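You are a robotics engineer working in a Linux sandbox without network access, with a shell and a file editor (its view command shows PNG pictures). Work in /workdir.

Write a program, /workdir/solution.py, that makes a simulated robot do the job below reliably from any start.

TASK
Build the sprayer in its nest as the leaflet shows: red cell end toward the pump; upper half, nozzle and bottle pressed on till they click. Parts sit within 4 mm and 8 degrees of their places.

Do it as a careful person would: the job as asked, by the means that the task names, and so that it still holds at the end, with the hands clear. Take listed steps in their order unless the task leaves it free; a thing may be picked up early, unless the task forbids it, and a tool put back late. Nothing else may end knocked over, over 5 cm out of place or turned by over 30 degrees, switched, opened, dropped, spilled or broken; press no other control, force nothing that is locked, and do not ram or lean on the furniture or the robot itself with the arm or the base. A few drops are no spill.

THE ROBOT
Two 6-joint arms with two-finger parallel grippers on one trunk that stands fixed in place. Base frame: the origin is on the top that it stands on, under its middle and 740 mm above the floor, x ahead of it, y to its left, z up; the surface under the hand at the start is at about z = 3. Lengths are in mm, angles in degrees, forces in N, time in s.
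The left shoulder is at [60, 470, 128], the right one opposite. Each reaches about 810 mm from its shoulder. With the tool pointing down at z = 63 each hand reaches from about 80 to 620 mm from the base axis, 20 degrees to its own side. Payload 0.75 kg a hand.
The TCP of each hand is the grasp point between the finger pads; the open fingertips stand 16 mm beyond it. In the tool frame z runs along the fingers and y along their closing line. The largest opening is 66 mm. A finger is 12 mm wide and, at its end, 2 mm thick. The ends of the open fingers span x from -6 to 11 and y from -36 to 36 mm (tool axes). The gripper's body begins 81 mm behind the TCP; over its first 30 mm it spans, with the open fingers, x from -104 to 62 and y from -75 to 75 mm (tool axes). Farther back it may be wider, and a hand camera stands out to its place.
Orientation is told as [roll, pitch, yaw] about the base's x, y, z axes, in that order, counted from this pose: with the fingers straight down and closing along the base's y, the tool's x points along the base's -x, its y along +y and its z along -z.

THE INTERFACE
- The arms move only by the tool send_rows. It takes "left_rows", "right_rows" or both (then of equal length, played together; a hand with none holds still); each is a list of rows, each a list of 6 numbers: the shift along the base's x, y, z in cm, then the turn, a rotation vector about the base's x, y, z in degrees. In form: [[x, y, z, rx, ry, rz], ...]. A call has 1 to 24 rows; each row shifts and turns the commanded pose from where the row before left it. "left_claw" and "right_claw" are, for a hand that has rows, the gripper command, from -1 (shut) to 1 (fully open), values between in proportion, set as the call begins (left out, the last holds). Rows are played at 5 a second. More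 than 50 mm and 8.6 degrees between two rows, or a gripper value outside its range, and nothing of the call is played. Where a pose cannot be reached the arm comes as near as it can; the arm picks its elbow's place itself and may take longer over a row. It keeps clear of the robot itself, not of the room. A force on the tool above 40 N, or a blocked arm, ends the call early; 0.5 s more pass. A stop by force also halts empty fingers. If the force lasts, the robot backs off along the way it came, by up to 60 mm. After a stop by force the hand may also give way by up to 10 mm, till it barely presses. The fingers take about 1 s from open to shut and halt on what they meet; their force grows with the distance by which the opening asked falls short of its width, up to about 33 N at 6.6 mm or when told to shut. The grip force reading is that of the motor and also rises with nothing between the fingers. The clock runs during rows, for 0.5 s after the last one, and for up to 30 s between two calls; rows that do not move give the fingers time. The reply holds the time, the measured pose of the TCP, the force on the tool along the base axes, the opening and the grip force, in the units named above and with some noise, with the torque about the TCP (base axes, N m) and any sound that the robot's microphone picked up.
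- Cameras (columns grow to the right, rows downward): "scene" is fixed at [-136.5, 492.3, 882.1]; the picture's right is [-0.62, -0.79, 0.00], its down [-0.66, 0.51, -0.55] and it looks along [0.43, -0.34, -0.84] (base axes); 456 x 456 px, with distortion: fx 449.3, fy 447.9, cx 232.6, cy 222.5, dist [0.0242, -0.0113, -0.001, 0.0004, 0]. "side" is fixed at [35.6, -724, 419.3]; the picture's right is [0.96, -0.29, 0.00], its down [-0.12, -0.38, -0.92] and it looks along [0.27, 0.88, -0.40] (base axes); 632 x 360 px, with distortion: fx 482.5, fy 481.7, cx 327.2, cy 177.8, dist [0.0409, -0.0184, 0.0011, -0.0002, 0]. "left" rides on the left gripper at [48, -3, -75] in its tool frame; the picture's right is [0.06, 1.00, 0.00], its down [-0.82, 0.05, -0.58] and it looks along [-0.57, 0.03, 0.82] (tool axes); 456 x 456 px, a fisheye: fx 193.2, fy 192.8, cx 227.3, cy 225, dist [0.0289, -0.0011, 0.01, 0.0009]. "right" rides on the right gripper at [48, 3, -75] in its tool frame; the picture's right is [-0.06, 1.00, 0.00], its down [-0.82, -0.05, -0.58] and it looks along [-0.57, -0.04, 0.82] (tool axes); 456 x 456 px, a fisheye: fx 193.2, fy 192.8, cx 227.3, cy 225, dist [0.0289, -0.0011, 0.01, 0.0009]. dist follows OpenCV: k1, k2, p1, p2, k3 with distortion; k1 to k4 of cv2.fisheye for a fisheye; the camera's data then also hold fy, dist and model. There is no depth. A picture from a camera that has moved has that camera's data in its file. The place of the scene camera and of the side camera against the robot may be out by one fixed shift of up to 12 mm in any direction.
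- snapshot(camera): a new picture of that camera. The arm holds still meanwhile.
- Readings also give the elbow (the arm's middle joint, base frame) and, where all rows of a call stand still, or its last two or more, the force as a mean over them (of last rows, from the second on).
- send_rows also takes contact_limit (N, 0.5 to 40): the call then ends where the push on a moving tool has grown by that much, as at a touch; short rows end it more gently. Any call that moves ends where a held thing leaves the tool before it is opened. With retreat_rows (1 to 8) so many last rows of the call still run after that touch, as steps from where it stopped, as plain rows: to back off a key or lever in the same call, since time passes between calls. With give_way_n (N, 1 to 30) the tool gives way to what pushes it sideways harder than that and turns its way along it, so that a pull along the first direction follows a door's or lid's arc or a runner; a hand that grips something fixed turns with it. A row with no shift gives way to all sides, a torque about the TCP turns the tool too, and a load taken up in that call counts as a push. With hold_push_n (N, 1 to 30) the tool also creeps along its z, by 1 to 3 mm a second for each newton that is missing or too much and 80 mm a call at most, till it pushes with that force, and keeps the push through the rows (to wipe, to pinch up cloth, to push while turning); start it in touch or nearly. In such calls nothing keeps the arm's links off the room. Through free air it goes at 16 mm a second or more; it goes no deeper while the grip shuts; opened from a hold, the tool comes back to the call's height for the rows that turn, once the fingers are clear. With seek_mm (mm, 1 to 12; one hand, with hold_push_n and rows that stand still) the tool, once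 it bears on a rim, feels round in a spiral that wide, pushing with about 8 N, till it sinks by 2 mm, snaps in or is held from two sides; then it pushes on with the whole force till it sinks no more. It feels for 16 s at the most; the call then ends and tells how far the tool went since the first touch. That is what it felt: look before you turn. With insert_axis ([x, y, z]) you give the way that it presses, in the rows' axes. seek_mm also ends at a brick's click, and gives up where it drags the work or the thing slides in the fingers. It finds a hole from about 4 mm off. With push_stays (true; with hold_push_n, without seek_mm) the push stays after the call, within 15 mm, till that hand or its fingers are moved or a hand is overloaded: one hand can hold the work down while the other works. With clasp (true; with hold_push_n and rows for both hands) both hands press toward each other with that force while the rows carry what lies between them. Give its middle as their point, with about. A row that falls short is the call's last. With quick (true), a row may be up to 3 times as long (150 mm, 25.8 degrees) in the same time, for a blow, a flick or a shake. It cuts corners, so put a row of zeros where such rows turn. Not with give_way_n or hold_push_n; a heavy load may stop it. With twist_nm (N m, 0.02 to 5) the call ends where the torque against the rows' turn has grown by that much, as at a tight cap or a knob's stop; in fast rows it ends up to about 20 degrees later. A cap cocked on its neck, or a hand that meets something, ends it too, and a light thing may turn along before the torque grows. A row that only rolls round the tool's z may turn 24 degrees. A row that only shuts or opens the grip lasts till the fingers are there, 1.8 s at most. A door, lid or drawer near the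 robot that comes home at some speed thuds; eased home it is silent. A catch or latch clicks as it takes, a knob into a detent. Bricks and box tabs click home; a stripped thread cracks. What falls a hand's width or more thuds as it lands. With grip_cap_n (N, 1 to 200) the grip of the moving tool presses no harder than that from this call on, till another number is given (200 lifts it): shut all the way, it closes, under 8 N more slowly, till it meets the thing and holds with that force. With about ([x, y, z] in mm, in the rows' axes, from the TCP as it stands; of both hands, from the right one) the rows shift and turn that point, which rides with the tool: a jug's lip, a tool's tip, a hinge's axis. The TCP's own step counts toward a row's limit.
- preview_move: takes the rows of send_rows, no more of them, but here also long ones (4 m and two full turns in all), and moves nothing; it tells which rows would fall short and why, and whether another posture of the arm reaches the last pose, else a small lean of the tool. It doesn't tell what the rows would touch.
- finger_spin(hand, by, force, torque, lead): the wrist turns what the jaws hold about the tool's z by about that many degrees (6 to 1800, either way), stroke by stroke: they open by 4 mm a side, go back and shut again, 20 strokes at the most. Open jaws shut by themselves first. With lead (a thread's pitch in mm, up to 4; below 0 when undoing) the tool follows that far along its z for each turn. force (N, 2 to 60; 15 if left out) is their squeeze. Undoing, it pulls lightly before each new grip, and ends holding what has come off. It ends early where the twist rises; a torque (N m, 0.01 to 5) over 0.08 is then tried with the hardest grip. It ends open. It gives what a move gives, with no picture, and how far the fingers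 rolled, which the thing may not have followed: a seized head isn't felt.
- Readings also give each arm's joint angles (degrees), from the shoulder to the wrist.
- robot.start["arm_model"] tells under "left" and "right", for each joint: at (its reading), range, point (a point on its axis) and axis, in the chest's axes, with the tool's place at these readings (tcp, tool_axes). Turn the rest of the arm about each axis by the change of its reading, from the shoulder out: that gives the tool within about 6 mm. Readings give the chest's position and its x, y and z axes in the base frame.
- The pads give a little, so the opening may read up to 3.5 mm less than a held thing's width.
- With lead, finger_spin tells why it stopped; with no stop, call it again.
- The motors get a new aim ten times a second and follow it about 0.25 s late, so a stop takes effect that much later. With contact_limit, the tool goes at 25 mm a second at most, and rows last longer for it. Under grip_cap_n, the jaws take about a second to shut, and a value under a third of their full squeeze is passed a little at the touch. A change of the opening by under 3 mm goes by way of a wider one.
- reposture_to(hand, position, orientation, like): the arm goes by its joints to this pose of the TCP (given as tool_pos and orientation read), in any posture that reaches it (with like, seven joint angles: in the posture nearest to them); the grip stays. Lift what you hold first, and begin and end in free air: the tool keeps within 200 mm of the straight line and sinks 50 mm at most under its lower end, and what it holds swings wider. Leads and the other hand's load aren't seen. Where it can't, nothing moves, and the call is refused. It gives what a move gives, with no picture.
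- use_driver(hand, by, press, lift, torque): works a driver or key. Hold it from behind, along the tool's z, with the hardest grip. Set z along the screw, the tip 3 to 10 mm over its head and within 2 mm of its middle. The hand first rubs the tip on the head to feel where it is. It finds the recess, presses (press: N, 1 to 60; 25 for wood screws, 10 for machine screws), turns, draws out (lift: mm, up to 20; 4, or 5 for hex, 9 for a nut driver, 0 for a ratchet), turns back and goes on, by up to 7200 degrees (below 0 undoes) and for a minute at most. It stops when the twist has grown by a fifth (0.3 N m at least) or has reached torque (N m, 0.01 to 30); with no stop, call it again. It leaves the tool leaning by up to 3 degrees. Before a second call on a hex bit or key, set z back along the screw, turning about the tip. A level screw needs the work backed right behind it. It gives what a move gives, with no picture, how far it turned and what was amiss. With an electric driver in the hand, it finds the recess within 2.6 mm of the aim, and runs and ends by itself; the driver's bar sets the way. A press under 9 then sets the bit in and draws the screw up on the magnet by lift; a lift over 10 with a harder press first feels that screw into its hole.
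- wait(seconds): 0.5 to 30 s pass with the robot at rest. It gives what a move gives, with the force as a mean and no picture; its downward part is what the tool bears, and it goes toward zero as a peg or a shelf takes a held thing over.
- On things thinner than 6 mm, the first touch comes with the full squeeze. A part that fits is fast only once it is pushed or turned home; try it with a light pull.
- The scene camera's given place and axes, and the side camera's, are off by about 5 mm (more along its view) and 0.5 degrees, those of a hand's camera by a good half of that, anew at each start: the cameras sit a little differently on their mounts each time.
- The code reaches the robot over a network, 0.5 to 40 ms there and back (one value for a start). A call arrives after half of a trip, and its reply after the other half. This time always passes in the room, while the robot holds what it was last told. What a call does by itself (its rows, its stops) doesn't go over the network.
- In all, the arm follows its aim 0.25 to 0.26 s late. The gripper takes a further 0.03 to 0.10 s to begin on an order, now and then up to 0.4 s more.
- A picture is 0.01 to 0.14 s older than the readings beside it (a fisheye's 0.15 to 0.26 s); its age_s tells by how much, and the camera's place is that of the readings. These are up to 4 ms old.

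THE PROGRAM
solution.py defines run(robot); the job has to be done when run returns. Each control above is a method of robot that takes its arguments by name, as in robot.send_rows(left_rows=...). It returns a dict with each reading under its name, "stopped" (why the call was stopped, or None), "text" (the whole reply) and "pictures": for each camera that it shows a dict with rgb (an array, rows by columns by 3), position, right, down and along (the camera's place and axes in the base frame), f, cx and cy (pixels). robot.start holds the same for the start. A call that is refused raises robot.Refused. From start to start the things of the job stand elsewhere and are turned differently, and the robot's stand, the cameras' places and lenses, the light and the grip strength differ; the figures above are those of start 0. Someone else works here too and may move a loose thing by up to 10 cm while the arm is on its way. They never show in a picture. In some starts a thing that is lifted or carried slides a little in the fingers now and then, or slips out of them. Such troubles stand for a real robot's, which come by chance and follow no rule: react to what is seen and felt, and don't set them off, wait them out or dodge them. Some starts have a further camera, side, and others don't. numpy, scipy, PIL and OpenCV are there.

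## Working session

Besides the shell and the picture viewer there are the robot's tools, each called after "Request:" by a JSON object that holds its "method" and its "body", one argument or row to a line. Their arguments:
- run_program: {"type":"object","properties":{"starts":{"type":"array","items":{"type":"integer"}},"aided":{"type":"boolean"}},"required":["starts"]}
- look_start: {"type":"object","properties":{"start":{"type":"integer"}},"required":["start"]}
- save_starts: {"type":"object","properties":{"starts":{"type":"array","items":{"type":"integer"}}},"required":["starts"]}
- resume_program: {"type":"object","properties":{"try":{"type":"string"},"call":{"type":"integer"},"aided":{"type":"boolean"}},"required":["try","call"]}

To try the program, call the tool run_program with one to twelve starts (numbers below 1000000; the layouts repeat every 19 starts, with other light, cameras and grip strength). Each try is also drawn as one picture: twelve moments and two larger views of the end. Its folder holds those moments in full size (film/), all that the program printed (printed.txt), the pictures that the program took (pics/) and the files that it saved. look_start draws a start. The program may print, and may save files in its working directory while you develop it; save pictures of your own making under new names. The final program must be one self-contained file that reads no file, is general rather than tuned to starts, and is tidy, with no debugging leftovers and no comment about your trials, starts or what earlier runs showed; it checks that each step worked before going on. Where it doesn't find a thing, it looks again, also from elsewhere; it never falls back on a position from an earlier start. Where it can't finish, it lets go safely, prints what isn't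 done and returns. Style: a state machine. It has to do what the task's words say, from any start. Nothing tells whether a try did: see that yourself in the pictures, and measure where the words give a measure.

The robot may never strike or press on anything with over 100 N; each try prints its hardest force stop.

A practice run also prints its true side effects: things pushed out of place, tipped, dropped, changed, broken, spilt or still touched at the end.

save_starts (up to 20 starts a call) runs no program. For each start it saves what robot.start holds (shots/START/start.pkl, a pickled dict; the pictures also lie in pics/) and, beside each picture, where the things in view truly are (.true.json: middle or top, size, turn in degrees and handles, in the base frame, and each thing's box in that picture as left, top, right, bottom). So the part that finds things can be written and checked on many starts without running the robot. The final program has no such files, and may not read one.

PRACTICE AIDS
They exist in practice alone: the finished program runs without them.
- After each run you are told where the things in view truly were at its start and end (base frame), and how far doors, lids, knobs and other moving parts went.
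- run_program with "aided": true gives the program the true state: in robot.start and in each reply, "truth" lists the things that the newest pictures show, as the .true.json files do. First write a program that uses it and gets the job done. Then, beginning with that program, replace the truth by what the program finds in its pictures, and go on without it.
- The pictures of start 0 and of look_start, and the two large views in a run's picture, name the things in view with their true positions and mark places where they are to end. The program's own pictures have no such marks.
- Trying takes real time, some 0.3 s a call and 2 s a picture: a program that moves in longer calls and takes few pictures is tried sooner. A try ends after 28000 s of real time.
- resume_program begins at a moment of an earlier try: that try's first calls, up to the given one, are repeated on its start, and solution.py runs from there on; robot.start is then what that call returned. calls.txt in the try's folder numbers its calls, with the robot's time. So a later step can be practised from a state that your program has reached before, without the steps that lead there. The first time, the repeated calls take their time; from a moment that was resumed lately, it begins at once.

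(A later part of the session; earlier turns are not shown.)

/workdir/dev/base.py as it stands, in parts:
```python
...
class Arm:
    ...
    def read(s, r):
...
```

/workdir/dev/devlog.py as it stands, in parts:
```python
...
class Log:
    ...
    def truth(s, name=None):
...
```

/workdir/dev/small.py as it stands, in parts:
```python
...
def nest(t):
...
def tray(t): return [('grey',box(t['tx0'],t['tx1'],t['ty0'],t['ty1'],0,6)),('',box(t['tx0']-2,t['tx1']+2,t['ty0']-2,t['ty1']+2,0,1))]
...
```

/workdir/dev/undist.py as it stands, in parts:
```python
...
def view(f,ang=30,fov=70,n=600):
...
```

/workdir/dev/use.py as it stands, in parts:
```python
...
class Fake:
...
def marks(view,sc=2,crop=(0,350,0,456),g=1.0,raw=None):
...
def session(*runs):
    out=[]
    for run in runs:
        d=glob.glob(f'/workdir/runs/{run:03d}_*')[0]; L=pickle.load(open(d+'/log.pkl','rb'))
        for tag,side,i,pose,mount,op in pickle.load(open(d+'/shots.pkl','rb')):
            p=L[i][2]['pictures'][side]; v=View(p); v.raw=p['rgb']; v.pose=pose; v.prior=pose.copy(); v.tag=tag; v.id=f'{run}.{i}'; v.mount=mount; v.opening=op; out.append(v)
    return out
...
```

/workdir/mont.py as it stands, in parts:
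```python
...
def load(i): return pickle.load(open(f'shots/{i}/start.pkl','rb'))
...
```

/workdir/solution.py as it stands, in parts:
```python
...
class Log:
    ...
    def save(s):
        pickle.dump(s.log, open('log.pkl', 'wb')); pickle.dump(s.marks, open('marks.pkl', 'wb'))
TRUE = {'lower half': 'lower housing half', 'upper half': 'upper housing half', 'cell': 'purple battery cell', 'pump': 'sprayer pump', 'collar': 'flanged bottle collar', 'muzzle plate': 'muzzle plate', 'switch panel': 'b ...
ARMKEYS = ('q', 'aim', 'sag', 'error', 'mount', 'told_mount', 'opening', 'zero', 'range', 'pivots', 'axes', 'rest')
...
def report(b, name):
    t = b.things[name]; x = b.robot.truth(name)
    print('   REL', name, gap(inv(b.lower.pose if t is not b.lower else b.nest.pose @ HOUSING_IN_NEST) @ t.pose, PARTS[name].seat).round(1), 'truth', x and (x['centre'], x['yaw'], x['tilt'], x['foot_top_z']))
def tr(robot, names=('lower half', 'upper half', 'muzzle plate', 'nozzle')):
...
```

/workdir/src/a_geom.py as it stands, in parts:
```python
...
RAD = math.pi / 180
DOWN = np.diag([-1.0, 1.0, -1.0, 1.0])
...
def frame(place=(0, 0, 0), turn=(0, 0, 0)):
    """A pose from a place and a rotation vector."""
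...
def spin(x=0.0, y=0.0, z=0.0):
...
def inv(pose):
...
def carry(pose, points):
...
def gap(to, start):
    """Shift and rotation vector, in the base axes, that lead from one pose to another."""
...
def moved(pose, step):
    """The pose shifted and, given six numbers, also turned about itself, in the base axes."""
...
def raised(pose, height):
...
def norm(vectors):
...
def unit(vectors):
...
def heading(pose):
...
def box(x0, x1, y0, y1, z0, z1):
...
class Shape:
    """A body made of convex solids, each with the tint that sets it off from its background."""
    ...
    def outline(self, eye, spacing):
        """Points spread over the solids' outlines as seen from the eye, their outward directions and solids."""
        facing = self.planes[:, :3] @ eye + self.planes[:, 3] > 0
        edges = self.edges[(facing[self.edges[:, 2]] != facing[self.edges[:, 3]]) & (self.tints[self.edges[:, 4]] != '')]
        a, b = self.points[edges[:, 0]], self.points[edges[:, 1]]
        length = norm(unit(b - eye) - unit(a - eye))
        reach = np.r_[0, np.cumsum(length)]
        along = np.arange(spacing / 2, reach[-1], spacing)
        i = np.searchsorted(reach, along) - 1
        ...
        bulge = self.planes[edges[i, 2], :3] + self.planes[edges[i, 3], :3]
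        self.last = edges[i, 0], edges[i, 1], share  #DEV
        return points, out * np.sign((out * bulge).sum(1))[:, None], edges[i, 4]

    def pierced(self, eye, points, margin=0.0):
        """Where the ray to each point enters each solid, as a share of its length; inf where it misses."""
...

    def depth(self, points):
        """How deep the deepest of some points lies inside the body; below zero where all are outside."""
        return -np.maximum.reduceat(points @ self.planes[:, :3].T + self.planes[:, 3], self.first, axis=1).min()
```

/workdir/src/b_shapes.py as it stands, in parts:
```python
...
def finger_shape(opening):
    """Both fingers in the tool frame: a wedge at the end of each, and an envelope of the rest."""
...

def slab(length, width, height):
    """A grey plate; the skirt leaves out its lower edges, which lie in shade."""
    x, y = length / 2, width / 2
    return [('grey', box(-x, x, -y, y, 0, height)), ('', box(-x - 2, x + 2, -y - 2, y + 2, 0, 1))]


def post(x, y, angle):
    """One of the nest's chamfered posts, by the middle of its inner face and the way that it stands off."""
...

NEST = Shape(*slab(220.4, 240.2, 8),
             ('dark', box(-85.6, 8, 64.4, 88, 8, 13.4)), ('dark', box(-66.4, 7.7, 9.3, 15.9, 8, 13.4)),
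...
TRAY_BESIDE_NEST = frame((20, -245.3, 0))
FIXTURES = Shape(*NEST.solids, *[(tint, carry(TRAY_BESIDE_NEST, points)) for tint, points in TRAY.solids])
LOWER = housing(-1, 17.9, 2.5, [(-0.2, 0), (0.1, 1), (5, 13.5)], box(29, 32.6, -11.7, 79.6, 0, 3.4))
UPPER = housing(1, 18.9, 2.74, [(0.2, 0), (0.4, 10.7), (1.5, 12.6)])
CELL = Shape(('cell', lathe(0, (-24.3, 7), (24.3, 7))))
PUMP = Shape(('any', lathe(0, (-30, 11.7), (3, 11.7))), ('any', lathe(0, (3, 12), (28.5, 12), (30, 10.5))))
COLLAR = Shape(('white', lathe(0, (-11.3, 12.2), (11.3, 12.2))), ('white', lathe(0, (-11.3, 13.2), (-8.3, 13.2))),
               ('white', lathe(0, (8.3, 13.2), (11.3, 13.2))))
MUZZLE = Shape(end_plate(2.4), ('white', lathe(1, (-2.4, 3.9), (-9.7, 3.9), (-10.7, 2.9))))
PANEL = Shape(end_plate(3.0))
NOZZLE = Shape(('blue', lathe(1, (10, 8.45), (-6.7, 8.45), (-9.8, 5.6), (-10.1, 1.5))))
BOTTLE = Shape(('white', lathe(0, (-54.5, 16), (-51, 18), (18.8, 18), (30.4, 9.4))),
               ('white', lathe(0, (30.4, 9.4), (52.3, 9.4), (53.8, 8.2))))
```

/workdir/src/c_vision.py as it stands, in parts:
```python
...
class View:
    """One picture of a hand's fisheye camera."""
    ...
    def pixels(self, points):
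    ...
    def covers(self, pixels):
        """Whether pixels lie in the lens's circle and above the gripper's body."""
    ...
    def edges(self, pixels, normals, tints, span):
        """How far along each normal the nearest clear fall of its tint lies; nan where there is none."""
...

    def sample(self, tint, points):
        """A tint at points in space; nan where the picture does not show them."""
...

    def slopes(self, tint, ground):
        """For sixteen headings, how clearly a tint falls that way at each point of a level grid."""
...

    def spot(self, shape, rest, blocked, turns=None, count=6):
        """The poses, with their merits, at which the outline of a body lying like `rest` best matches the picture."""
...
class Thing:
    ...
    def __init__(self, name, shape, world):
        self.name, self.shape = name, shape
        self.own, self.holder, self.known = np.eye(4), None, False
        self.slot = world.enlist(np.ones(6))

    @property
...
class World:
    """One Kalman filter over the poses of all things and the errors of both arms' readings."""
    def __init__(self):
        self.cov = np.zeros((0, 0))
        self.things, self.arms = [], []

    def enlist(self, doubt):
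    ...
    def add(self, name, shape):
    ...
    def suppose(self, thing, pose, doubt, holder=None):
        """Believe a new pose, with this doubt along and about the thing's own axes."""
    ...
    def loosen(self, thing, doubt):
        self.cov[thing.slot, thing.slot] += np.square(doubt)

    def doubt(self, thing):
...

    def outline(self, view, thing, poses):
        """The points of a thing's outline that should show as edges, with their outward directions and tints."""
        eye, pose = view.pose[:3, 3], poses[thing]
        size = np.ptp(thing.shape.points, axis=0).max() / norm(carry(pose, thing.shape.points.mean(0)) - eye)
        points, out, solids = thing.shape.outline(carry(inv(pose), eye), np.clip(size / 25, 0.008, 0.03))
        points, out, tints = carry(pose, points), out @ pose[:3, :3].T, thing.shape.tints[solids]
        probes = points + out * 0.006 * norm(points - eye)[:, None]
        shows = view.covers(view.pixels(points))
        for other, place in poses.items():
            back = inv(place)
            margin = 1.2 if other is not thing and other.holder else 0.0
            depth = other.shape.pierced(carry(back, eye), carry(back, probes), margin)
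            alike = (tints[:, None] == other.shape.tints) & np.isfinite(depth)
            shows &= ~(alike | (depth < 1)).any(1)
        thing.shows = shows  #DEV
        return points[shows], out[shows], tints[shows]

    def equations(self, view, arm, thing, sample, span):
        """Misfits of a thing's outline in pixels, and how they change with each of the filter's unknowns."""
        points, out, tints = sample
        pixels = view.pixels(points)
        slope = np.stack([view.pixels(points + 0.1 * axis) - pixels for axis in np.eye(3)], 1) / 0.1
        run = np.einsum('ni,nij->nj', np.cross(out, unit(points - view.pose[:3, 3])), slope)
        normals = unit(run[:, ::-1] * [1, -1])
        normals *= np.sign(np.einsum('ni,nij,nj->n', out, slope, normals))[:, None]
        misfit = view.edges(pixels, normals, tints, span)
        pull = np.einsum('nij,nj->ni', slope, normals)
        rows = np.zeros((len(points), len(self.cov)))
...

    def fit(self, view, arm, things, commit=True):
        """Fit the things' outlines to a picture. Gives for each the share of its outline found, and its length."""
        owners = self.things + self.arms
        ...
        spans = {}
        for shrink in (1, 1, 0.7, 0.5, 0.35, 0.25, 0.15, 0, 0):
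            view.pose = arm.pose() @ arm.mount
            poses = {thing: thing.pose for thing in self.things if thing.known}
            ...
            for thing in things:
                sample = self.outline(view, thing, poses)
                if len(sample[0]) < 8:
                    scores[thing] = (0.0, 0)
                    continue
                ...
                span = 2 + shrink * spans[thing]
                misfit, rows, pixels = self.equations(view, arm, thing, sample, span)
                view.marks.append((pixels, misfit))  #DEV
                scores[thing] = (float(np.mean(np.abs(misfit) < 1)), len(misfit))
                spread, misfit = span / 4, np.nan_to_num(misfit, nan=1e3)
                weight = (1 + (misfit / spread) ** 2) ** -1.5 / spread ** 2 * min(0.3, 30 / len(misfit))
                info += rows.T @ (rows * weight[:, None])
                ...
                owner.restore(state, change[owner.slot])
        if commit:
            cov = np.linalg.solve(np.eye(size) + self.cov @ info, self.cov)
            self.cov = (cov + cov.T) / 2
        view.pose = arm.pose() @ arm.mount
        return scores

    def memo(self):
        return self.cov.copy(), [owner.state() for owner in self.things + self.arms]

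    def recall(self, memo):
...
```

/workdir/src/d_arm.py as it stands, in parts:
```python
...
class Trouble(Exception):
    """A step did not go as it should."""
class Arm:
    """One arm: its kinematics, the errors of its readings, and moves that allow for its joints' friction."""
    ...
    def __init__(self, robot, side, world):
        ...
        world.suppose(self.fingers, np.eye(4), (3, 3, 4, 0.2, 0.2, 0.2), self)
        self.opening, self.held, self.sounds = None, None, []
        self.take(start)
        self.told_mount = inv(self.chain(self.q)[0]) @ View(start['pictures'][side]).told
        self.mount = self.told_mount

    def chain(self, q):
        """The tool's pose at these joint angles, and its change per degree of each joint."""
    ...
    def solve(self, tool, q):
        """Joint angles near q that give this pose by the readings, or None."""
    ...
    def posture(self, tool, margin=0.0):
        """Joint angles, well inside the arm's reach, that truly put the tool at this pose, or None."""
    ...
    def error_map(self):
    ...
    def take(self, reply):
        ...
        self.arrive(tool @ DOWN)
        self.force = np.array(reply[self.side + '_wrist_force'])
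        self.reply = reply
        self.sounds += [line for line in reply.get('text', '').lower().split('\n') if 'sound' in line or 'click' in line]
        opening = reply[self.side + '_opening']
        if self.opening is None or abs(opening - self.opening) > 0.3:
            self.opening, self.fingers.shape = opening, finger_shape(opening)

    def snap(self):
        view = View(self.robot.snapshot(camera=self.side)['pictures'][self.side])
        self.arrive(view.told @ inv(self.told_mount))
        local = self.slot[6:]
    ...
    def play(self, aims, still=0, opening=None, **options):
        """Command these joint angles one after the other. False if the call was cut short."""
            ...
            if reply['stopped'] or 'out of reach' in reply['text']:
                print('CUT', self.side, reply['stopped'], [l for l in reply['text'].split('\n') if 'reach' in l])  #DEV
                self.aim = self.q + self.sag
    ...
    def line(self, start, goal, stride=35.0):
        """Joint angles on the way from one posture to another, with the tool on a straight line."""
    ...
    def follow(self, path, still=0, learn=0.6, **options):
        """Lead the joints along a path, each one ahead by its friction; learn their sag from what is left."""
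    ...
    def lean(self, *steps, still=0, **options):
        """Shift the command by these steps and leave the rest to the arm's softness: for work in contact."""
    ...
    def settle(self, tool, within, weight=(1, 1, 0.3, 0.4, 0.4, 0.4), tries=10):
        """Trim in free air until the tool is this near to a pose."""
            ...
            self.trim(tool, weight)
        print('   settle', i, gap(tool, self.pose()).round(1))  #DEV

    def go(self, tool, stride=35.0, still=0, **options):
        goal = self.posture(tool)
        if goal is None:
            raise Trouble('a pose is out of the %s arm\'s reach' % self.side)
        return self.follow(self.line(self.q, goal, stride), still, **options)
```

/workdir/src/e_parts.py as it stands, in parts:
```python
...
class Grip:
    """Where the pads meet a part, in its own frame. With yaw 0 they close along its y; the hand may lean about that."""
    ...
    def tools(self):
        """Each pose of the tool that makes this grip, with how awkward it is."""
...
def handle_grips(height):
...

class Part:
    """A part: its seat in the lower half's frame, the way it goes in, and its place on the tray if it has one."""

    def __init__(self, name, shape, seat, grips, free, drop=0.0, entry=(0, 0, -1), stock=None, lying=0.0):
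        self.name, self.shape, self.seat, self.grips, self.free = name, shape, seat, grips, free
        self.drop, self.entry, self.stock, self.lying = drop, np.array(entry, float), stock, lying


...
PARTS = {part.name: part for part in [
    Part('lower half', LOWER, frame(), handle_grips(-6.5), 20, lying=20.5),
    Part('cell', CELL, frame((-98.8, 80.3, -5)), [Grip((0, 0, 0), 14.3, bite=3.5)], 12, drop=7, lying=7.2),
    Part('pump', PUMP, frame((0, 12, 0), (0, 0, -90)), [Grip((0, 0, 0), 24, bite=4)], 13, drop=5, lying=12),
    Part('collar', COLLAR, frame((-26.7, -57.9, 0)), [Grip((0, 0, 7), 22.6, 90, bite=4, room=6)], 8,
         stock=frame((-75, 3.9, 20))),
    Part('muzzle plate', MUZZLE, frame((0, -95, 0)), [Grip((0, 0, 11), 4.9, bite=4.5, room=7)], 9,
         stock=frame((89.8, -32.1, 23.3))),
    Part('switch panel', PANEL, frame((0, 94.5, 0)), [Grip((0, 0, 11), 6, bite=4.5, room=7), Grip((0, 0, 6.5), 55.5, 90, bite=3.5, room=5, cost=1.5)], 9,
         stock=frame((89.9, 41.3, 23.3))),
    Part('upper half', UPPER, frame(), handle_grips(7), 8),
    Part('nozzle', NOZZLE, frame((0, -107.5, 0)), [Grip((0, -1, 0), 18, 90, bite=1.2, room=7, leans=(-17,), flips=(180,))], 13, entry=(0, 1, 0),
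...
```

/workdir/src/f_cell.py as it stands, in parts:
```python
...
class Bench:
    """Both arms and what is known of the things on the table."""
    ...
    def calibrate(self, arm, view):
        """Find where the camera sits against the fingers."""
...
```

```bash
cd /workdir; python - <<'E'
s=open('src/c_vision.py').read()
s=s.replace('''    def equations(self, view, arm, thing, sample, span):''','''    def equations(self, view, arm, thing, sample, span, hint=None):''')
s=s.replace('''        misfit = view.edges(pixels, normals, tints, span)
''','''        if hint is None:
            misfit = view.edges(pixels, normals, tints, span)
        else:
            misfit = ((view.pixels(carry(view.pose @ hint @ inv(thing.pose), points)) - pixels) * normals).sum(1)
''')
s=s.replace('''    def fit(self, view, arm, things, commit=True):
        """Fit the things' outlines to a picture. Gives for each the share of its outline found, and its length."""''',
'''    def fit(self, view, arm, things, hints=None):
        """Fit the things' outlines to a picture. Gives for each the share of its outline found, and its length.

        Hints are rough poses of the things in the camera's frame, to start from.
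        """''')
s=s.replace('''        for shrink in (1, 1, 0.7, 0.5, 0.35, 0.25, 0.15, 0, 0):
''','''        for shrink in (8,) * 2 * bool(hints) + (1, 1, 0.7, 0.5, 0.35, 0.25, 0.15, 0, 0):
''')
s=s.replace("self.equations(view, arm, thing, sample, span)\n","self.equations(view, arm, thing, sample, span, hints[thing] if shrink > 1 else None)\n")
s=s.replace("weight = (1 + (misfit / spread) ** 2) ** -1.5 / spread ** 2 * min(0.3, 30 / len(misfit))",
"weight = (1 + (misfit / spread) ** 2) ** -1.5 / min(spread, 4) ** 2 * min(0.3, 30 / len(misfit))")
s=s.replace('''        if commit:
            cov = np.linalg.solve(np.eye(size) + self.cov @ info, self.cov)
            self.cov = (cov + cov.T) / 2
''','''        cov = np.linalg.solve(np.eye(size) + self.cov @ info, self.cov)
        self.cov = (cov + cov.T) / 2
''')
open('src/c_vision.py','w').write(s)

s=open('src/e_parts.py').read()
s=s.replace('''class Part:''','''def crest(view, pose, tint, stations, radius):
    """A tint along the side of a round body that faces the camera."""
    eye = carry(inv(pose), view.pose[:3, 3])
    angles = math.atan2(eye[2], eye[1]) + np.array([-35, -18, 0, 18, 35]) * RAD
    points = [[[x, radius * math.cos(angle), radius * math.sin(angle)] for x in stations] for angle in angles]
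    return np.median(view.sample(tint, carry(pose, points)), 0)


def red_end(view, pose):
    level = crest(view, pose, 'blue', (-19, -8, 3, 18, 21), 7)
    return (level[:3].min() - level[3:].max()) / 0.5


def black_ring(view, pose):
    level = crest(view, pose, 'white', np.arange(7, 28, 0.5), 12)
    ring = 20 + level[20:36].argmin()
    return (1 - level[ring] / min(np.median(level[:18]), level[ring:].max())) / 0.2


def roughness(view, pose, height):
    lines = [[[x, y, height] for y in np.arange(-90, 45, 3.0)] for x in (-14, -7, 0, 7, 14)]
    steps = np.abs(np.diff(np.log(view.sample('white', carry(pose, lines)) + 0.05)))
    steps = steps[np.isfinite(steps)]
    return np.percentile(steps, 60) if len(steps) > 60 else np.nan


def ribs(view, pose):
    return roughness(view, pose, -8) / 0.04


def smooth_back(view, pose):
    return 0.04 / max(roughness(view, pose, 17), 1e-3)


class Part:''')
s=s.replace("entry=(0, 0, -1), stock=None, lying=0.0):","entry=(0, 0, -1), stock=None, lying=0.0, mark=None):")
s=s.replace("np.array(entry, float), stock, lying","np.array(entry, float), stock, lying\n        self.mark = mark")
s=s.replace("20, lying=20.5)","20, lying=20.5, mark=ribs)").replace("lying=7.2)","lying=7.2, mark=red_end)").replace("lying=12)","lying=12, mark=black_ring)").replace("handle_grips(7), 8)","handle_grips(7), 8, mark=smooth_back)")
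open('src/e_parts.py','w').write(s)
E
cat > dev/replay.py <<'E'
exec(open('/workdir/dev/use.py').read()); exec(open('/workdir/dev/devlog.py').read())
class Replay:
    def __init__(s,L): s.L=L; s.start=L[0][2]; s.log=[0]; s.i=0
    def note(s,v): pass
    def snapshot(s,camera): return s.L[s.i][2]
def blocker(b,view,skip=None):
    def blocked(P):
        hid=np.zeros(len(P),bool)
        for t in b.world.things:
            if t.known and t is not skip and t not in (b.nest,b.tray):
                back=inv(t.pose); hid|=np.isfinite(t.shape.pierced(carry(back,view.pose[:3,3]),carry(back,P),1.5)).any(1)
        if b.nest.known:
            x,y,_=carry(inv(b.nest.own),P).T; hid|=(x>175)&(y<160)&(y>-410)|(x>410)
        return hid
    return blocked
def boot(b):
    w=b.world; V=[]
    for a in b.arms:
        v=View(b.robot.start['pictures'][a.side]); b.calibrate(a,v); v.pose=a.pose()@a.mount
        V.append((*v.spot(FIXTURES,frame(),blocker(b,v),(-6,7),1)[0],a,v))
    out=''
    for merit,pose,a,v in sorted(V,key=lambda e:-e[0]):
        if merit<0.4: continue
        if not b.nest.known:
            w.suppose(b.nest,frame(pose[:3,3]),(40,40,.01,.01,.01,1)); w.suppose(b.tray,b.nest.own@TRAY_BESIDE_NEST,(40,40,.01,.01,.01,1))
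        sc=w.fit(v,a,[b.nest,b.tray],{b.nest:inv(v.pose)@pose,b.tray:inv(v.pose)@pose@TRAY_BESIDE_NEST})
        out+=' %s %.2f: %.2f/%d %.2f/%d'%(a.side[0],merit,*sc[b.nest],*sc[b.tray])
    return out,V
if __name__=='__main__':
    TR=pickle.load(open('/workdir/dev/truth.pkl','rb'))
    for s in range(19):
        st=pickle.load(open(f'/workdir/shots/{s}/start.pkl','rb')); b=Bench(Fake(st))
        off=((np.array(TR[s]['sprayer bottle']['centre'][:2]) - [239, -322]) / 50).round() * 50; N=np.array([285.2,-19.6])+off
        o,V=boot(b); print(s,o,(b.nest.own[:2,3]-N).round(),round(heading(b.nest.own),1),gap(b.tray.own,b.nest.own@TRAY_BESIDE_NEST)[[0,1,5]].round(1))
E
python dev/replay.py
```

```text
0  r 0.78: 0.99/80 0.82/38 l 0.62: 0.94/79 0.66/29 [ 1. -1.] 0.2 [-0.3 -0.8  0.1]
1  r 0.95: 1.00/118 1.00/77 l 0.69: 1.00/133 0.81/42 [ 1. -2.] -0.0 [-0.5 -0.7 -0.2]
2  r 0.78: 0.96/124 0.89/35 l 0.70: 0.96/112 1.00/36 [3. 1.] -0.3 [ 0.1 -0.9 -0.1]
3  r 0.46: 0.97/29 1.00/53 l 0.42: 0.97/30 1.00/15 [ -2. -11.] 0.6 [ 1.  -1.8  0.3]
4  r 0.81: 0.97/114 1.00/73 l 0.57: 0.97/58 1.00/19 [-6.  2.] 0.2 [-0.4  0.3 -0.3]
5  r 0.82: 1.00/102 1.00/67 l 0.69: 1.00/125 0.75/32 [-4.  3.] -0.2 [-0.1  0.7 -0. ]
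6  r 0.89: 1.00/89 0.98/52 l 0.64: 1.00/85 1.00/17 [-5.  3.] 0.0 [ 0.1 -1.   0.3]
7  r 0.54: 0.96/54 0.90/30 l 0.43: 0.94/51 0.38/13 [-3.  4.] -0.3 [-1.3  6.3  0.1]
8  r 0.93: 1.00/125 1.00/70 l 0.59: 1.00/78 1.00/15 [-2.  7.] -0.4 [-0.3  1.3 -0.1]
9  r 0.57: 0.95/65 0.85/46 [  9. -12.] 0.2 [ 0.1 -0.6  0.1]
10  r 0.84: 0.98/98 0.97/71 l 0.58: 0.97/90 0.80/20 [-2.  1.] 0.6 [-0.3  0.2 -0.1]
11  r 0.80: 0.99/75 0.99/78 l 0.74: 1.00/123 0.91/54 [5. 0.] -0.4 [-0.2  0.5 -0.1]
12  r 0.73: 1.00/84 0.80/51 l 0.67: 0.97/89 1.00/25 [-0. -0.] -0.4 [-0.2 -0.8  0.2]
13  r 0.66: 1.00/90 0.88/32 l 0.50: 0.92/53 0.89/19 [-8.  2.] 0.2 [-1.1  2.8 -0.2]
14  r 0.84: 0.96/101 0.97/76 l 0.55: 0.97/109 0.78/36 [ 4. -0.] -0.4 [-0.4  1.2 -0.3]
15  r 0.82: 0.96/94 1.00/75 l 0.62: 0.97/94 0.91/32 [1. 2.] 0.5 [-0.3 -0.5 -0.2]
16  r 0.68: 0.97/79 0.93/44 l 0.51: 0.99/85 0.45/20 [-2. -0.] 0.2 [-0.1  1.3 -0. ]
17  r 0.84: 0.99/86 0.79/47 l 0.68: 0.98/109 0.72/46 [ 2. -3.] 0.1 [ 0.1 -0.9 -0. ]
18  r 0.72: 0.99/115 0.97/68 l 0.59: 1.00/81 0.95/22 [6. 3.] 0.4 [-0.2 -0.1 -0. ]
```

```bash
cd /workdir; ls runs | tr '\n' ' '; python - <<'E'
import pickle,glob
L=pickle.load(open(glob.glob('runs/019*/log.pkl')[0],'rb'))
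for l in L:
    if l[2] and l[2].get('heard'): print(repr(l[2]['heard']), [k for k in l[2] if 'left' not in k]); print(l[2]['text'][-400:]); break
L=pickle.load(open('runs/029_start23/log.pkl','rb')); print(L[-1][2]['stopped'])
E
grep -v look runs/024*/printed.txt | cut -c1-230 | head -14; grep -E "press|^[0-9]" runs/019*/printed.txt | cut -c1-120 | head -20
```

```text
003_start6 004_start6 005_start1 006_start1 007_start13 007_start5 007_start6 008_start10 010_start6 011_start6 012_start6 013_start1 014_start1 015_start1 016_start1 017_start1 018_start1 019_start1 020_start1 021_start1 022_start1 023_start1 024_start1 025_start1 026_start1 027_start1 028_start1 029_start19 029_start20 029_start21 029_start22 029_start23 029_start24 029_start25 029_start26 029_start27 029_start28 'snap' ['stopped', 'text', 'clock', 'right_tool_pos', 'right_orientation', 'right_wrist_force', 'right_mean force', 'right_wrist_torque', 'right_opening', 'right_finger_force', 'right_joint angles', 'right_elbow', "right joints allow a turn about the tool's z of", 'chest position', 'chest axes', 'heard', 'truth', 'pictures']

right_mean force: [0.08, 0.1, 4.86]
right_wrist_torque: [0.01, -0.02, 0.05]
right_opening: 0.0
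right_finger_force: 17.0
right_joint angles: [53.2, 27.7, 0.0, 82.3, -0.9, 69.1, 53.0]
right_elbow: [176.6, -317.5, 362.6]
right joints allow a turn about the tool's z of: [120.0, -220.0]
chest position: [0.0, 0.1, 127.9]
chest axes: [[1.0, 0.0, 0.0001], [0.0, 1.0, 0.0], [-0.0001, 0.0, 1.0]]
heard: snap
stopped in row 9 (left hand): the force on the tool passed its limit at 110 N (the readings are from after the stop); the commanded pose is now the measured one
== nozzle right (0, -1, 0) [[0.0, 1.0, 0.0], [1.0, -0.0, 0.3], [0.3, -0.0, -1.0]]
   settle 0 [ 0.3  0.2 -0.7  1.1  0.3  0. ]
   settle 1 [ 0.2  0.3  0.8 -0.6  0.   0.3]
   gripped nozzle 16.5 [ 0.7  0.  -0.6  0.1 -0.7 -0.2] 23.6
   in hand [ 0.1 -0.4  0.   0.1 -0.9 -0.1] [0.2  0.19 0.93 1.35 1.99 1.15] 16.5
CHECKPOINT picked nozzle call 278 clock 356.2
   REL nozzle [  0.7 -15.7   4.6  -0.6   0.4   0. ] truth ([345.0, -143.0, 33.0], 0.0, 90, [23.0, 43.0])
   settle 2 [ 0.   0.4 -0.9 -0.4 -0.1  0.1]
   settle 5 [-0.2  0.6 -0.6 -0.1  0.6  0.1]
   REL nozzle [  0.3 -13.5   0.6   0.1  -0.6  -0.1] truth ([345.0, -141.0, 30.0], 0.0, 91, [20.0, 40.0])
CHECKPOINT before nozzle call 291 clock 369.7
9 [ 0.13  9.39  1.99 -0.06  0.07  0.03] [-3.9 -4.6  1.1] None
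6 [-0.37  7.32  1.39  0.34 -0.22 -0.27] [-3.7 -3.8  2. ] None
3 [-0.59  3.77  1.51  0.36 -0.14  0.27] [-3.  -3.4  1. ] None
press [-1.37  0.33 -1.37  0.03  0.56  0.06] [-0.2 -1.2  6.6] snap
press [-1.37  0.43 -1.37  0.03  0.56  0.06] [-1.8 -2.4 10.3] None
press [-1.38  0.43 -1.27 -0.07  0.56  0.06] [-2.  -2.3 14.1] None
press [-1.38  0.33 -1.27 -0.17  0.66  0.06] [-2.3 -3.1 17.9] None
press [-1.38  0.33 -1.27 -0.37  0.76 -0.04] [-5.4 -5.4 19.7] None
press [-1.39  0.33 -1.26 -0.47  0.86 -0.04] [-5.8 -9.4 25.8] None
press [-0.98  0.26 -0.53 -0.2   0.19  0.34] [1.3 1.  8. ] None
press [-0.99  0.26 -0.54 -0.3   0.19  0.34] [ 2.4  3.2 11.2] None
press [-0.99  0.26 -0.43 -0.4   0.29  0.34] [ 0.3  2.1 13.8] None
press [-0.89  0.36 -0.43 -0.6   0.39  0.34] [ 0.5  0.1 15.4] None
press [-0.9   0.35 -0.43 -0.8   0.49  0.24] [-6.4 -8.  16.9] None
press [-0.9   0.25 -0.43 -0.8   0.49  0.24] [ -6.8 -11.1  18.9] None
press [-1.    0.25 -0.43 -0.8   0.49  0.24] [-4.9 -7.2 24.3] None
press [-1.    0.25 -0.43 -0.8   0.49  0.24] [-4.2 -6.8 27.3] None
```

```bash
cd /workdir; grep -v look runs/028*/printed.txt | cut -c1-260 | head -10; grep -E "press|pull|^[0-9]" runs/024*/printed.txt | cut -c1-100 | head -12;  grep -E "press|^[0-9]" runs/021*/printed.txt runs/020*/printed.txt -h| cut -c1-100 | head -24
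```

```text
   settle 5 [-0.5  0.1  1.   0.8 -0.6 -0.3]
   [1.1 0.7 5. ] [1.1 0.5 3.1] 2/0.7 [1.1 0.3 1.1] 2/0.7 [ 0.8 0.1 -0.4] 2/0.8 [ 0.8 0.1 -0.5] 6/1.0 [ 0.9 0.2 -0.6] 8/1.1 [ 0.9 0.2 -0.6] 10/1.4
   REL collar [ 0.5 -0.  -0.5 -0.7  0.5 -0.6] truth ([318.0, -78.0, 28.0], -90.0, 89, [13.0, 42.0])
   settle 3 [ 0.3 -0.2  0.5  0.7  0.1  0.1]
   [0.2 0.9 5.5] [-0.  1.2 5.1] 1/0.6 [-0.4 0.5 4.3] 1/0.8 [-0.6 0.7 3.6] 2/1.0 [-0.4 0.1 1.2] 3/1.1 [-0.9 -0.4 -0.7] 3/1.1 [-0.9 -0.4 -0.7] 7/1.3 [-0.8 -0.4 -0.8] 8/1.6
   REL collar [-0.1 -0.  -0.4 -0.4 -0.2 -0.3] truth ([316.0, -79.0, 28.0], -89.0, 89, [13.0, 42.0])
   settle 1 [-0.2 -0.1 -0.4  0.4 -0.3  0.1]
   [0.7 0.9 6.4] [1.1 1.4 4.6] 1/0.8 [1.8 1.7 3.2] 1/0.9 [1.6 1.7 2. ] 2/1.0 [ 1.  1.1 -0.5] 3/0.9 [ 1.  1.1 -0.5] 6/1.1 [ 1.1 1.3 -0.6] 11/1.3
   REL collar [ 0.3  0.  -0.3  0.2  0.4 -0.4] truth ([317.0, -78.0, 28.0], -89.0, 88, [13.0, 42.0])
   settle 4 [-0.2  0.1 -0.4  1.  -0.1  0.1]
9 [ 0.13  9.39  1.99 -0.06  0.07  0.03] [-3.9 -4.6  1.1] None
6 [-0.37  7.32  1.39  0.34 -0.22 -0.27] [-3.7 -3.8  2. ] None
3 [-0.59  3.77  1.51  0.36 -0.14  0.27] [-3.  -3.4  1. ] None
press [-0.69  2.78  1.62  0.36 -0.04  0.1 ] [-5.37, -6.51, 1.23] None lower  [284, -18, 18] -89 0 [8
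press [-0.8   1.89  1.83  0.37  0.05  0.13] [-6.75, -8.28, 1.93] None lower  [284, -17, 18] -89 0 [8
press [-1.    0.32  1.74  0.47  0.05  0.03] [-7.56, -9.68, 2.74] None lower  [284, -17, 18] -89 0 [8
press [-0.91 -2.07  1.84  0.47 -0.05 -0.1 ] [-7.55, -9.31, 3.04] None lower  [284, -17, 18] -89 0 [8
press [-1.02 -3.75  1.74  0.38 -0.05 -0.2 ] [-7.49, -9.16, 3.6] snap lower  [284, -17, 18] -89 0 [8,
press [-1.02 -3.85  1.84  0.38 -0.06 -0.1 ] [-7.56, -10.28, 3.61] None lower  [284, -17, 18] -89 0 [
press [-1.22 -4.04  1.74  0.68 -0.25 -0.07] [-9.68, -13.22, 5.34] None lower  [284, -17, 18] -89 0 [
press [-1.41 -4.23  1.84  0.88 -0.35 -0.2 ] [-11.19, -15.84, 6.52] None lower  [284, -17, 18] -89 0 
press [-1.61 -4.72  2.35  1.18 -0.54 -0.16] [-12.99, -19.33, 8.92] None lower  [284, -17, 18] -89 0 
press [ 0.27 -0.33 -1.56 -0.13  0.46  0.22] [1.1 1.1 4.7] None
press [ 0.17 -0.33 -1.25 -0.23  0.56  0.12] [ 0.2  2.3 12.4] None
press [ 0.07 -0.43 -1.25 -0.43  0.67  0.02] [-1.6 -2.  17.1] None
press [ 0.07 -0.43 -1.25 -0.43  0.67  0.02] [-2.5 -3.6 17.4] None
press [ 0.06 -0.43 -1.25 -0.53  0.77 -0.08] [-4.  -4.5 20.5] None
press [-0.04 -0.53 -1.14 -0.64  0.87 -0.18] [-5.7 -6.5 26.9] None
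CHECKPOINT pressed call 344 clock 406.8
19 [21.01 -0.79  0.87 -0.01 -0.08  0.04] [-2.2 -5.6  1.3] None
15 [16.91 -0.26  0.88  0.08 -0.08 -0.17] [-2.9 -4.4  0.5] None
11 [13.01 -1.14 -0.61  0.07 -0.09 -0.37] [-3.  -5.   0.4] None
7 [ 8.1  -1.7  -0.19 -0.04  0.01 -0.27] [-3.6 -4.3  1.1] None
3 [ 4.2  -1.18 -0.08 -0.14  0.   -0.57] [-3.9 -5.2  1.3] None
press [ 2.7  -1.07 -0.08 -0.15 -0.   -0.67] [-3.76, -4.24, 0.9] None lower  [284, -18, 18] -89 0 [8,
press [-0.4  -0.85 -0.27 -0.15 -0.   -0.67] [-3.66, -4.43, 1.16] None lower  [284, -18, 18] -89 0 [8
press [-0.8  -1.05 -0.07 -0.15 -0.   -0.67] [-4.18, -4.62, 1.16] None lower  [284, -18, 18] -89 0 [8
press [-1.8  -1.74 -0.77  0.05 -0.1  -0.48] [-5.35, -5.33, 1.73] snap lower  [284, -18, 18] -89 0 [8
press [-1.9  -1.94 -0.67  0.15 -0.2  -0.48] [-6.23, -6.9, 2.42] None lower  [284, -18, 18] -89 0 [8,
press [-2.   -2.04 -0.67  0.15 -0.3  -0.38] [-7.38, -7.07, 2.99] None lower  [284, -18, 18] -89 0 [8
press [-2.   -2.24 -0.57  0.15 -0.4  -0.38] [-7.86, -7.57, 3.26] None lower  [284, -18, 18] -89 0 [8
press [-1.99 -2.44  0.02  0.35 -0.6  -0.28] [-9.39, -7.71, 3.18] None lower  [284, -18, 18] -89 0 [8
press [-1.99 -2.64  0.13  0.35 -0.6  -0.28] [-10.65, -8.26, 3.32] None lower  [284, -18, 18] -89 0 [
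```

```bash
cd /workdir; ls runs/029_start19; python - <<'E'
s=open('src/b_shapes.py').read()
a=s.index("NEST = Shape("); b=s.index("LOWER = housing")
s=s[:a]+'''NEST_AND_TRAY = Shape(*slab(220.4, 240.2, 8), *slab(269.1, 179.3, 6, (20, -245.6, 0)),
                      ('dark', box(-85.6, 8, 64.4, 88, 8, 13.4)), ('dark', box(-66.4, 7.7, 9.3, 15.9, 8, 13.4)),
                      post(90.6, 89.3, 0), post(90.4, -82.1, 0), post(25.8, -86.2, 180),
                      post(-5.9, 2.3, -90), post(-79.9, 98.2, 90), post(-93.2, 59.9, 180))
'''+s[b:]
s=s.replace("def slab(length, width, height):","def slab(length, width, height, centre=(0, 0, 0)):")
s=s.replace("[('grey', box(-x, x, -y, y, 0, height)), ('', box(-x - 2, x + 2, -y - 2, y + 2, 0, 1))]","[('grey', box(-x, x, -y, y, 0, height) + centre), ('', box(-x - 2, x + 2, -y - 2, y + 2, 0, 1) + centre)]")
s=s.replace("CELL = Shape(","CLOSED = Shape(*LOWER.solids, *[(tint, points + [0, 0, 0.8]) for tint, points in UPPER.solids])\nCELL = Shape(")
open('src/b_shapes.py','w').write(s)

s=open('src/a_geom.py').read()
s=s[:s.index("\n    def depth(self, points):")]
s=s.replace("        self.last = edges[i, 0], edges[i, 1], share  #DEV\n","")
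open('src/a_geom.py','w').write(s)

s=open('src/c_vision.py').read()
s=s.replace('''        self.own, self.holder, self.known = np.eye(4), None, False
''','''        self.own, self.holder, self.known = np.eye(4), None, False
        self.freedom, self.bed = np.ones(6), None
''')
s=s.replace("+= np.square(doubt)\n","+= np.square(doubt * thing.freedom)\n")
a=s.index("    def outline(self, view, thing, poses):"); b=s.index("    def equations(")
s=s[:a]+'''    def outline(self, view, thing, poses):
        """The points of a thing's outline that should show as edges, with their outward directions and tints.

        Also gives what share of the whole outline they are.
        """
        eye, pose = view.pose[:3, 3], poses[thing]
        size = np.ptp(thing.shape.points, axis=0).max() / norm(carry(pose, thing.shape.points.mean(0)) - eye)
        points, out, solids = thing.shape.outline(carry(inv(pose), eye), np.clip(size / 25, 0.008, 0.03))
        points, out, tints = carry(pose, points), out @ pose[:3, :3].T, thing.shape.tints[solids]
        probes = points + out * 0.006 * norm(points - eye)[:, None]

        def shown(other, among):
            back, margin = inv(poses[other]), 1.2 if other is not thing and other.holder else 0.0
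            depth = other.shape.pierced(carry(back, eye), carry(back, probes[among]), margin)
            alike = (tints[among, None] == other.shape.tints) & np.isfinite(depth)
            return among[~(alike | (depth < 1)).any(1)]
        whole = shown(thing, np.arange(len(points)))
        shows = whole[view.covers(view.pixels(points[whole]))]
        for other in poses:
            if other is not thing and other is not thing.bed:
                shows = shown(other, shows)
        return (points[shows], out[shows], tints[shows]), len(shows) / max(len(whole), 1)

'''+s[b:]
s=s.replace("sample = self.outline(view, thing, poses)","sample, visible = self.outline(view, thing, poses)")
s=s.replace("scores[thing] = (0.0, 0)","scores[thing] = (0.0, 0.0)").replace("< 1)), len(misfit))","< 1)), visible)")
s=s.replace("Gives for each the share of its outline found, and its length.","Gives for each the share of its visible outline that was\n        found, and the share that is visible.")
s=s.replace("""        found, and the share that is visible.

        Hints are rough poses of the things in the camera's frame, to start from.
""","""        found, and the share that is visible. Hints are rough poses in the camera's frame to start from.
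""")
s=s.replace("        self.things, self.arms = [], []\n","        self.things, self.arms, self.clicks = [], [], 0\n")
s=s.replace('''    def memo(self):''','''    def listen(self, reply):
        """Keep count of the latches that are engaged."""
        heard = str(reply.get('heard'))
        self.clicks += heard.count('snap') - heard.count('pop')
        if reply.get('heard'): dbg('   HEARD', heard, self.clicks)  #DEV

    def memo(self):''')
open('src/c_vision.py','w').write(s)

s=open('src/d_arm.py').read()
s=s.replace("self.opening, self.held, self.sounds = None, None, []","self.opening, self.held, self.grip = None, None, None")
s=s.replace('''        self.force = np.array(reply[self.side + '_wrist_force'])
        self.reply = reply
        self.sounds += [line for line in reply.get('text', '').lower().split('\\n') if 'sound' in line or 'click' in line]
''','''        self.force = np.array(reply.get(self.side + '_mean force', reply[self.side + '_wrist_force']))
        self.world.listen(reply)
''')
s=s.replace('''        view = View(self.robot.snapshot(camera=self.side)['pictures'][self.side])
''','''        reply = self.robot.snapshot(camera=self.side)
        self.world.listen(reply)
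        view = View(reply['pictures'][self.side])
''')
s=s.replace("print('CUT'","dbg('CUT'").replace("print('   settle'","dbg('   settle'")
s=s.replace('''    def go(self, tool, stride=35.0, still=0, **options):
        goal = self.posture(tool)
        if goal is None:
            raise Trouble('a pose is out of the %s arm\\'s reach' % self.side)
        return self.follow(self.line(self.q, goal, stride), still, **options)''','''    def go(self, tool, stride=35.0, still=0, **options):
        goal = self.posture(tool)
        if goal is None:
            raise Trouble('a pose is out of the %s arm\\'s reach' % self.side)
        if not self.follow(self.line(self.q, goal, stride), still, **options):
            raise Trouble('the %s arm was stopped' % self.side)

    def sweep(self, height):
        """The step that lifts the tool by this much along the arc about the shoulder."""
        arc = self.error_map()[:, 1]
        return arc / arc[2] * height

    def touch_down(self, depth, force, until=lambda: False):
        """Lower the tool by the shoulder alone, so that no other joint strays, till it bears with this force."""
        start, idle = self.pose()[2, 3], self.force[2]
        aim = self.aim.copy()
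        aim[1] = max(aim[1], self.q[1] + self.sag[1] + 0.35)
        while start - self.pose()[2, 3] < depth and not until():
            before, aim = self.pose()[2, 3], aim + [0, 0.27, 0, 0, 0, 0]
            if not self.play([aim], 2):
                break
            lag = (aim - self.q - self.sag)[1] - self.FRICTION[1]
            if before - self.pose()[2, 3] < 0.4 and (self.force[2] - max(idle, 1) > force and lag > 0.1 or lag > 0.15 * force):
                break
        dbg('   touch', round(start - self.pose()[2, 3], 1), 'F', round(idle, 1), self.force[2], 'lag', (aim - self.q - self.sag)[1].round(1))  #DEV

    def ease(self):
        """Stop pressing."""
        self.play([self.q + self.sag + np.clip(self.aim - self.q - self.sag, -0.6 * self.FRICTION, 0.6 * self.FRICTION)], 1)''')
open('src/d_arm.py','w').write(s)

s=open('src/e_parts.py').read()
a=s.index("class Part:")
s=s[:a]+'''class Part:
    """What is known of a part beforehand.

    seat: its pose in the lower half's frame; free: how far back from there it is clear of everything;
    drop: how far above it is let go; entry: the way it goes in; stock: its pose on the tray, in the nest's frame;
    rests: the ways it can lie on a level surface; axis: the axis that it is round about;
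    mark: a test, passed above 1, that tells it and its direction from what has the same outline.
    """

    def __init__(self, name, shape, seat, grips, free, rests, drop=0.0, entry=None, stock=None, axis=None, mark=None):
        self.name, self.shape, self.seat, self.grips, self.free, self.rests = name, shape, seat, grips, free, rests
        self.drop, self.entry, self.stock, self.axis, self.mark = drop, entry, stock, axis, mark


def lying(height, *turn):
    return frame((0, 0, height), turn or (0, 0, 0))


def rod_grips(width, bite, shift):
    return [Grip((x, 0, 0), width, bite=bite, room=room, cost=abs(x) / shift + (9 - room) / 5)
            for x in (0, shift, -shift) for room in (9, 4)]


HOUSING_IN_NEST = frame((58.2, -0.2, 27.5))
PARTS = {part.name: part for part in [
    Part('lower half', LOWER, frame(), handle_grips(-6.5), 20, [lying(20.5, 0, -2.45, 0)], mark=ribs),
    Part('cell', CELL, frame((-98.8, 80.3, -5)), rod_grips(14.3, 3.5, 9), 12, [lying(7.2)], drop=7, axis=0, mark=red_end),
    Part('pump', PUMP, frame((0, 12, 0), (0, 0, -90)), rod_grips(24, 4, 12), 13, [lying(12)], drop=5, axis=0,
         mark=black_ring),
    Part('collar', COLLAR, frame((-26.7, -57.9, 0)), [Grip((0, 0, 7), 22.6, 90, room=6)], 8, [lying(13.2)], axis=0,
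         stock=frame((-55, -241.7, 20))),
    Part('muzzle plate', MUZZLE, frame((0, -95, 0)), [Grip((0, 0, 11), 4.9, bite=4.5, room=7)], 9, [lying(17)],
         stock=frame((109.8, -277.7, 23.3))),
    Part('switch panel', PANEL, frame((0, 94.5, 0)),
         [Grip((0, 0, 11), 6, bite=4.5, room=7), Grip((0, 0, 6.5), 55.5, 90, bite=3.5, room=5, cost=1.5)], 9, [lying(17)],
         stock=frame((109.9, -204.3, 23.3))),
    Part('upper half', UPPER, frame(), handle_grips(7), 12, [lying(0)], mark=smooth_back),
    Part('nozzle', NOZZLE, frame((0, -107.5, 0)), [Grip((0, -1, 0), 17.5, 90, bite=1.2, room=7, leans=(-17,), flips=(180,))],
         13, [lying(8.5)], entry=np.array([0, 1, 0]), axis=1, stock=frame((48.9, -307.5, 15.3))),
    Part('bottle', BOTTLE, frame((-73, -57.9, 0)), [Grip((-5, 0, 0), 36, bite=6)], 23, [lying(18)],
         entry=np.array([1, 0, 0]), axis=0, stock=frame((-46.1, -302.8, 24.3))),
]}
PRESS_POINTS = [(-5, 10, 19.6), (0, -55, 19.6), (0, 70, 19.6), (-95, 76, 13.4)]
HAND = np.vstack([[[x, y, z] for x in (-104, -20, 62) for y in (-75, 0, 75) for z in (-81, -111)],
                  box(-45, 45, -45, 45, -220, -220)])
'''
open('src/e_parts.py','w').write(s)
E
cat > src/f_cell.py <<'E'


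# ---------------------------------------------------------------- the workplace: looking, travelling, gripping

class Bench:
    """Both arms and what is known of the things on the table."""

    CRUISE, WALL = 95, 392
    OUTLOOKS = [(0, 10), (-140, -60), (20, -190), (20, -400), (-140, -330), (110, -90), (-130, 130), (-70, 280),
                (80, 250), (220, 300), (200, 440), (-70, 430), (-200, 280), (60, -540), (-120, -500)]

    def __init__(self, robot):
        self.robot, self.world = robot, World()
        self.arms = [Arm(robot, side, self.world) for side in ('left', 'right')]
        self.nest = self.world.add('nest', NEST_AND_TRAY)
        self.things = {name: self.world.add(name, part.shape) for name, part in PARTS.items()}
        for name, thing in self.things.items():
            thing.part, thing.bite = PARTS[name], 0.0
            if thing.part.axis is not None:
                thing.freedom[3 + thing.part.axis] = 0
        self.lower, self.upper = self.things['lower half'], self.things['upper half']
        self.things['cell'].bed = self.lower
        self.seated = []

    # ---- seeing

    def calibrate(self, arm, view):
        """Find where the camera sits against the fingers."""
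        if self.world.fit(view, arm, [arm.fingers])[arm.fingers][0] < 0.7:
            self.world.suppose(arm.fingers, np.eye(4), (3, 3, 4, 0.2, 0.2, 0.2), arm)
            return False
        arm.mount = inv(arm.fingers.own) @ arm.mount
        self.world.suppose(arm.fingers, np.eye(4), np.zeros(6), arm)
        view.pose = arm.pose() @ arm.mount
        return True

    def orient(self, arm, view):
        """Find the nest in a picture, and with it how far the arm's readings are out."""
        merit, pose = view.spot(self.nest.shape, frame(), self.blocker(view, [arm.fingers]), (-6, 7), 1)[0]
        memo, hints, known = self.world.memo(), {self.nest: inv(view.pose) @ pose}, self.nest.known
        if not known:
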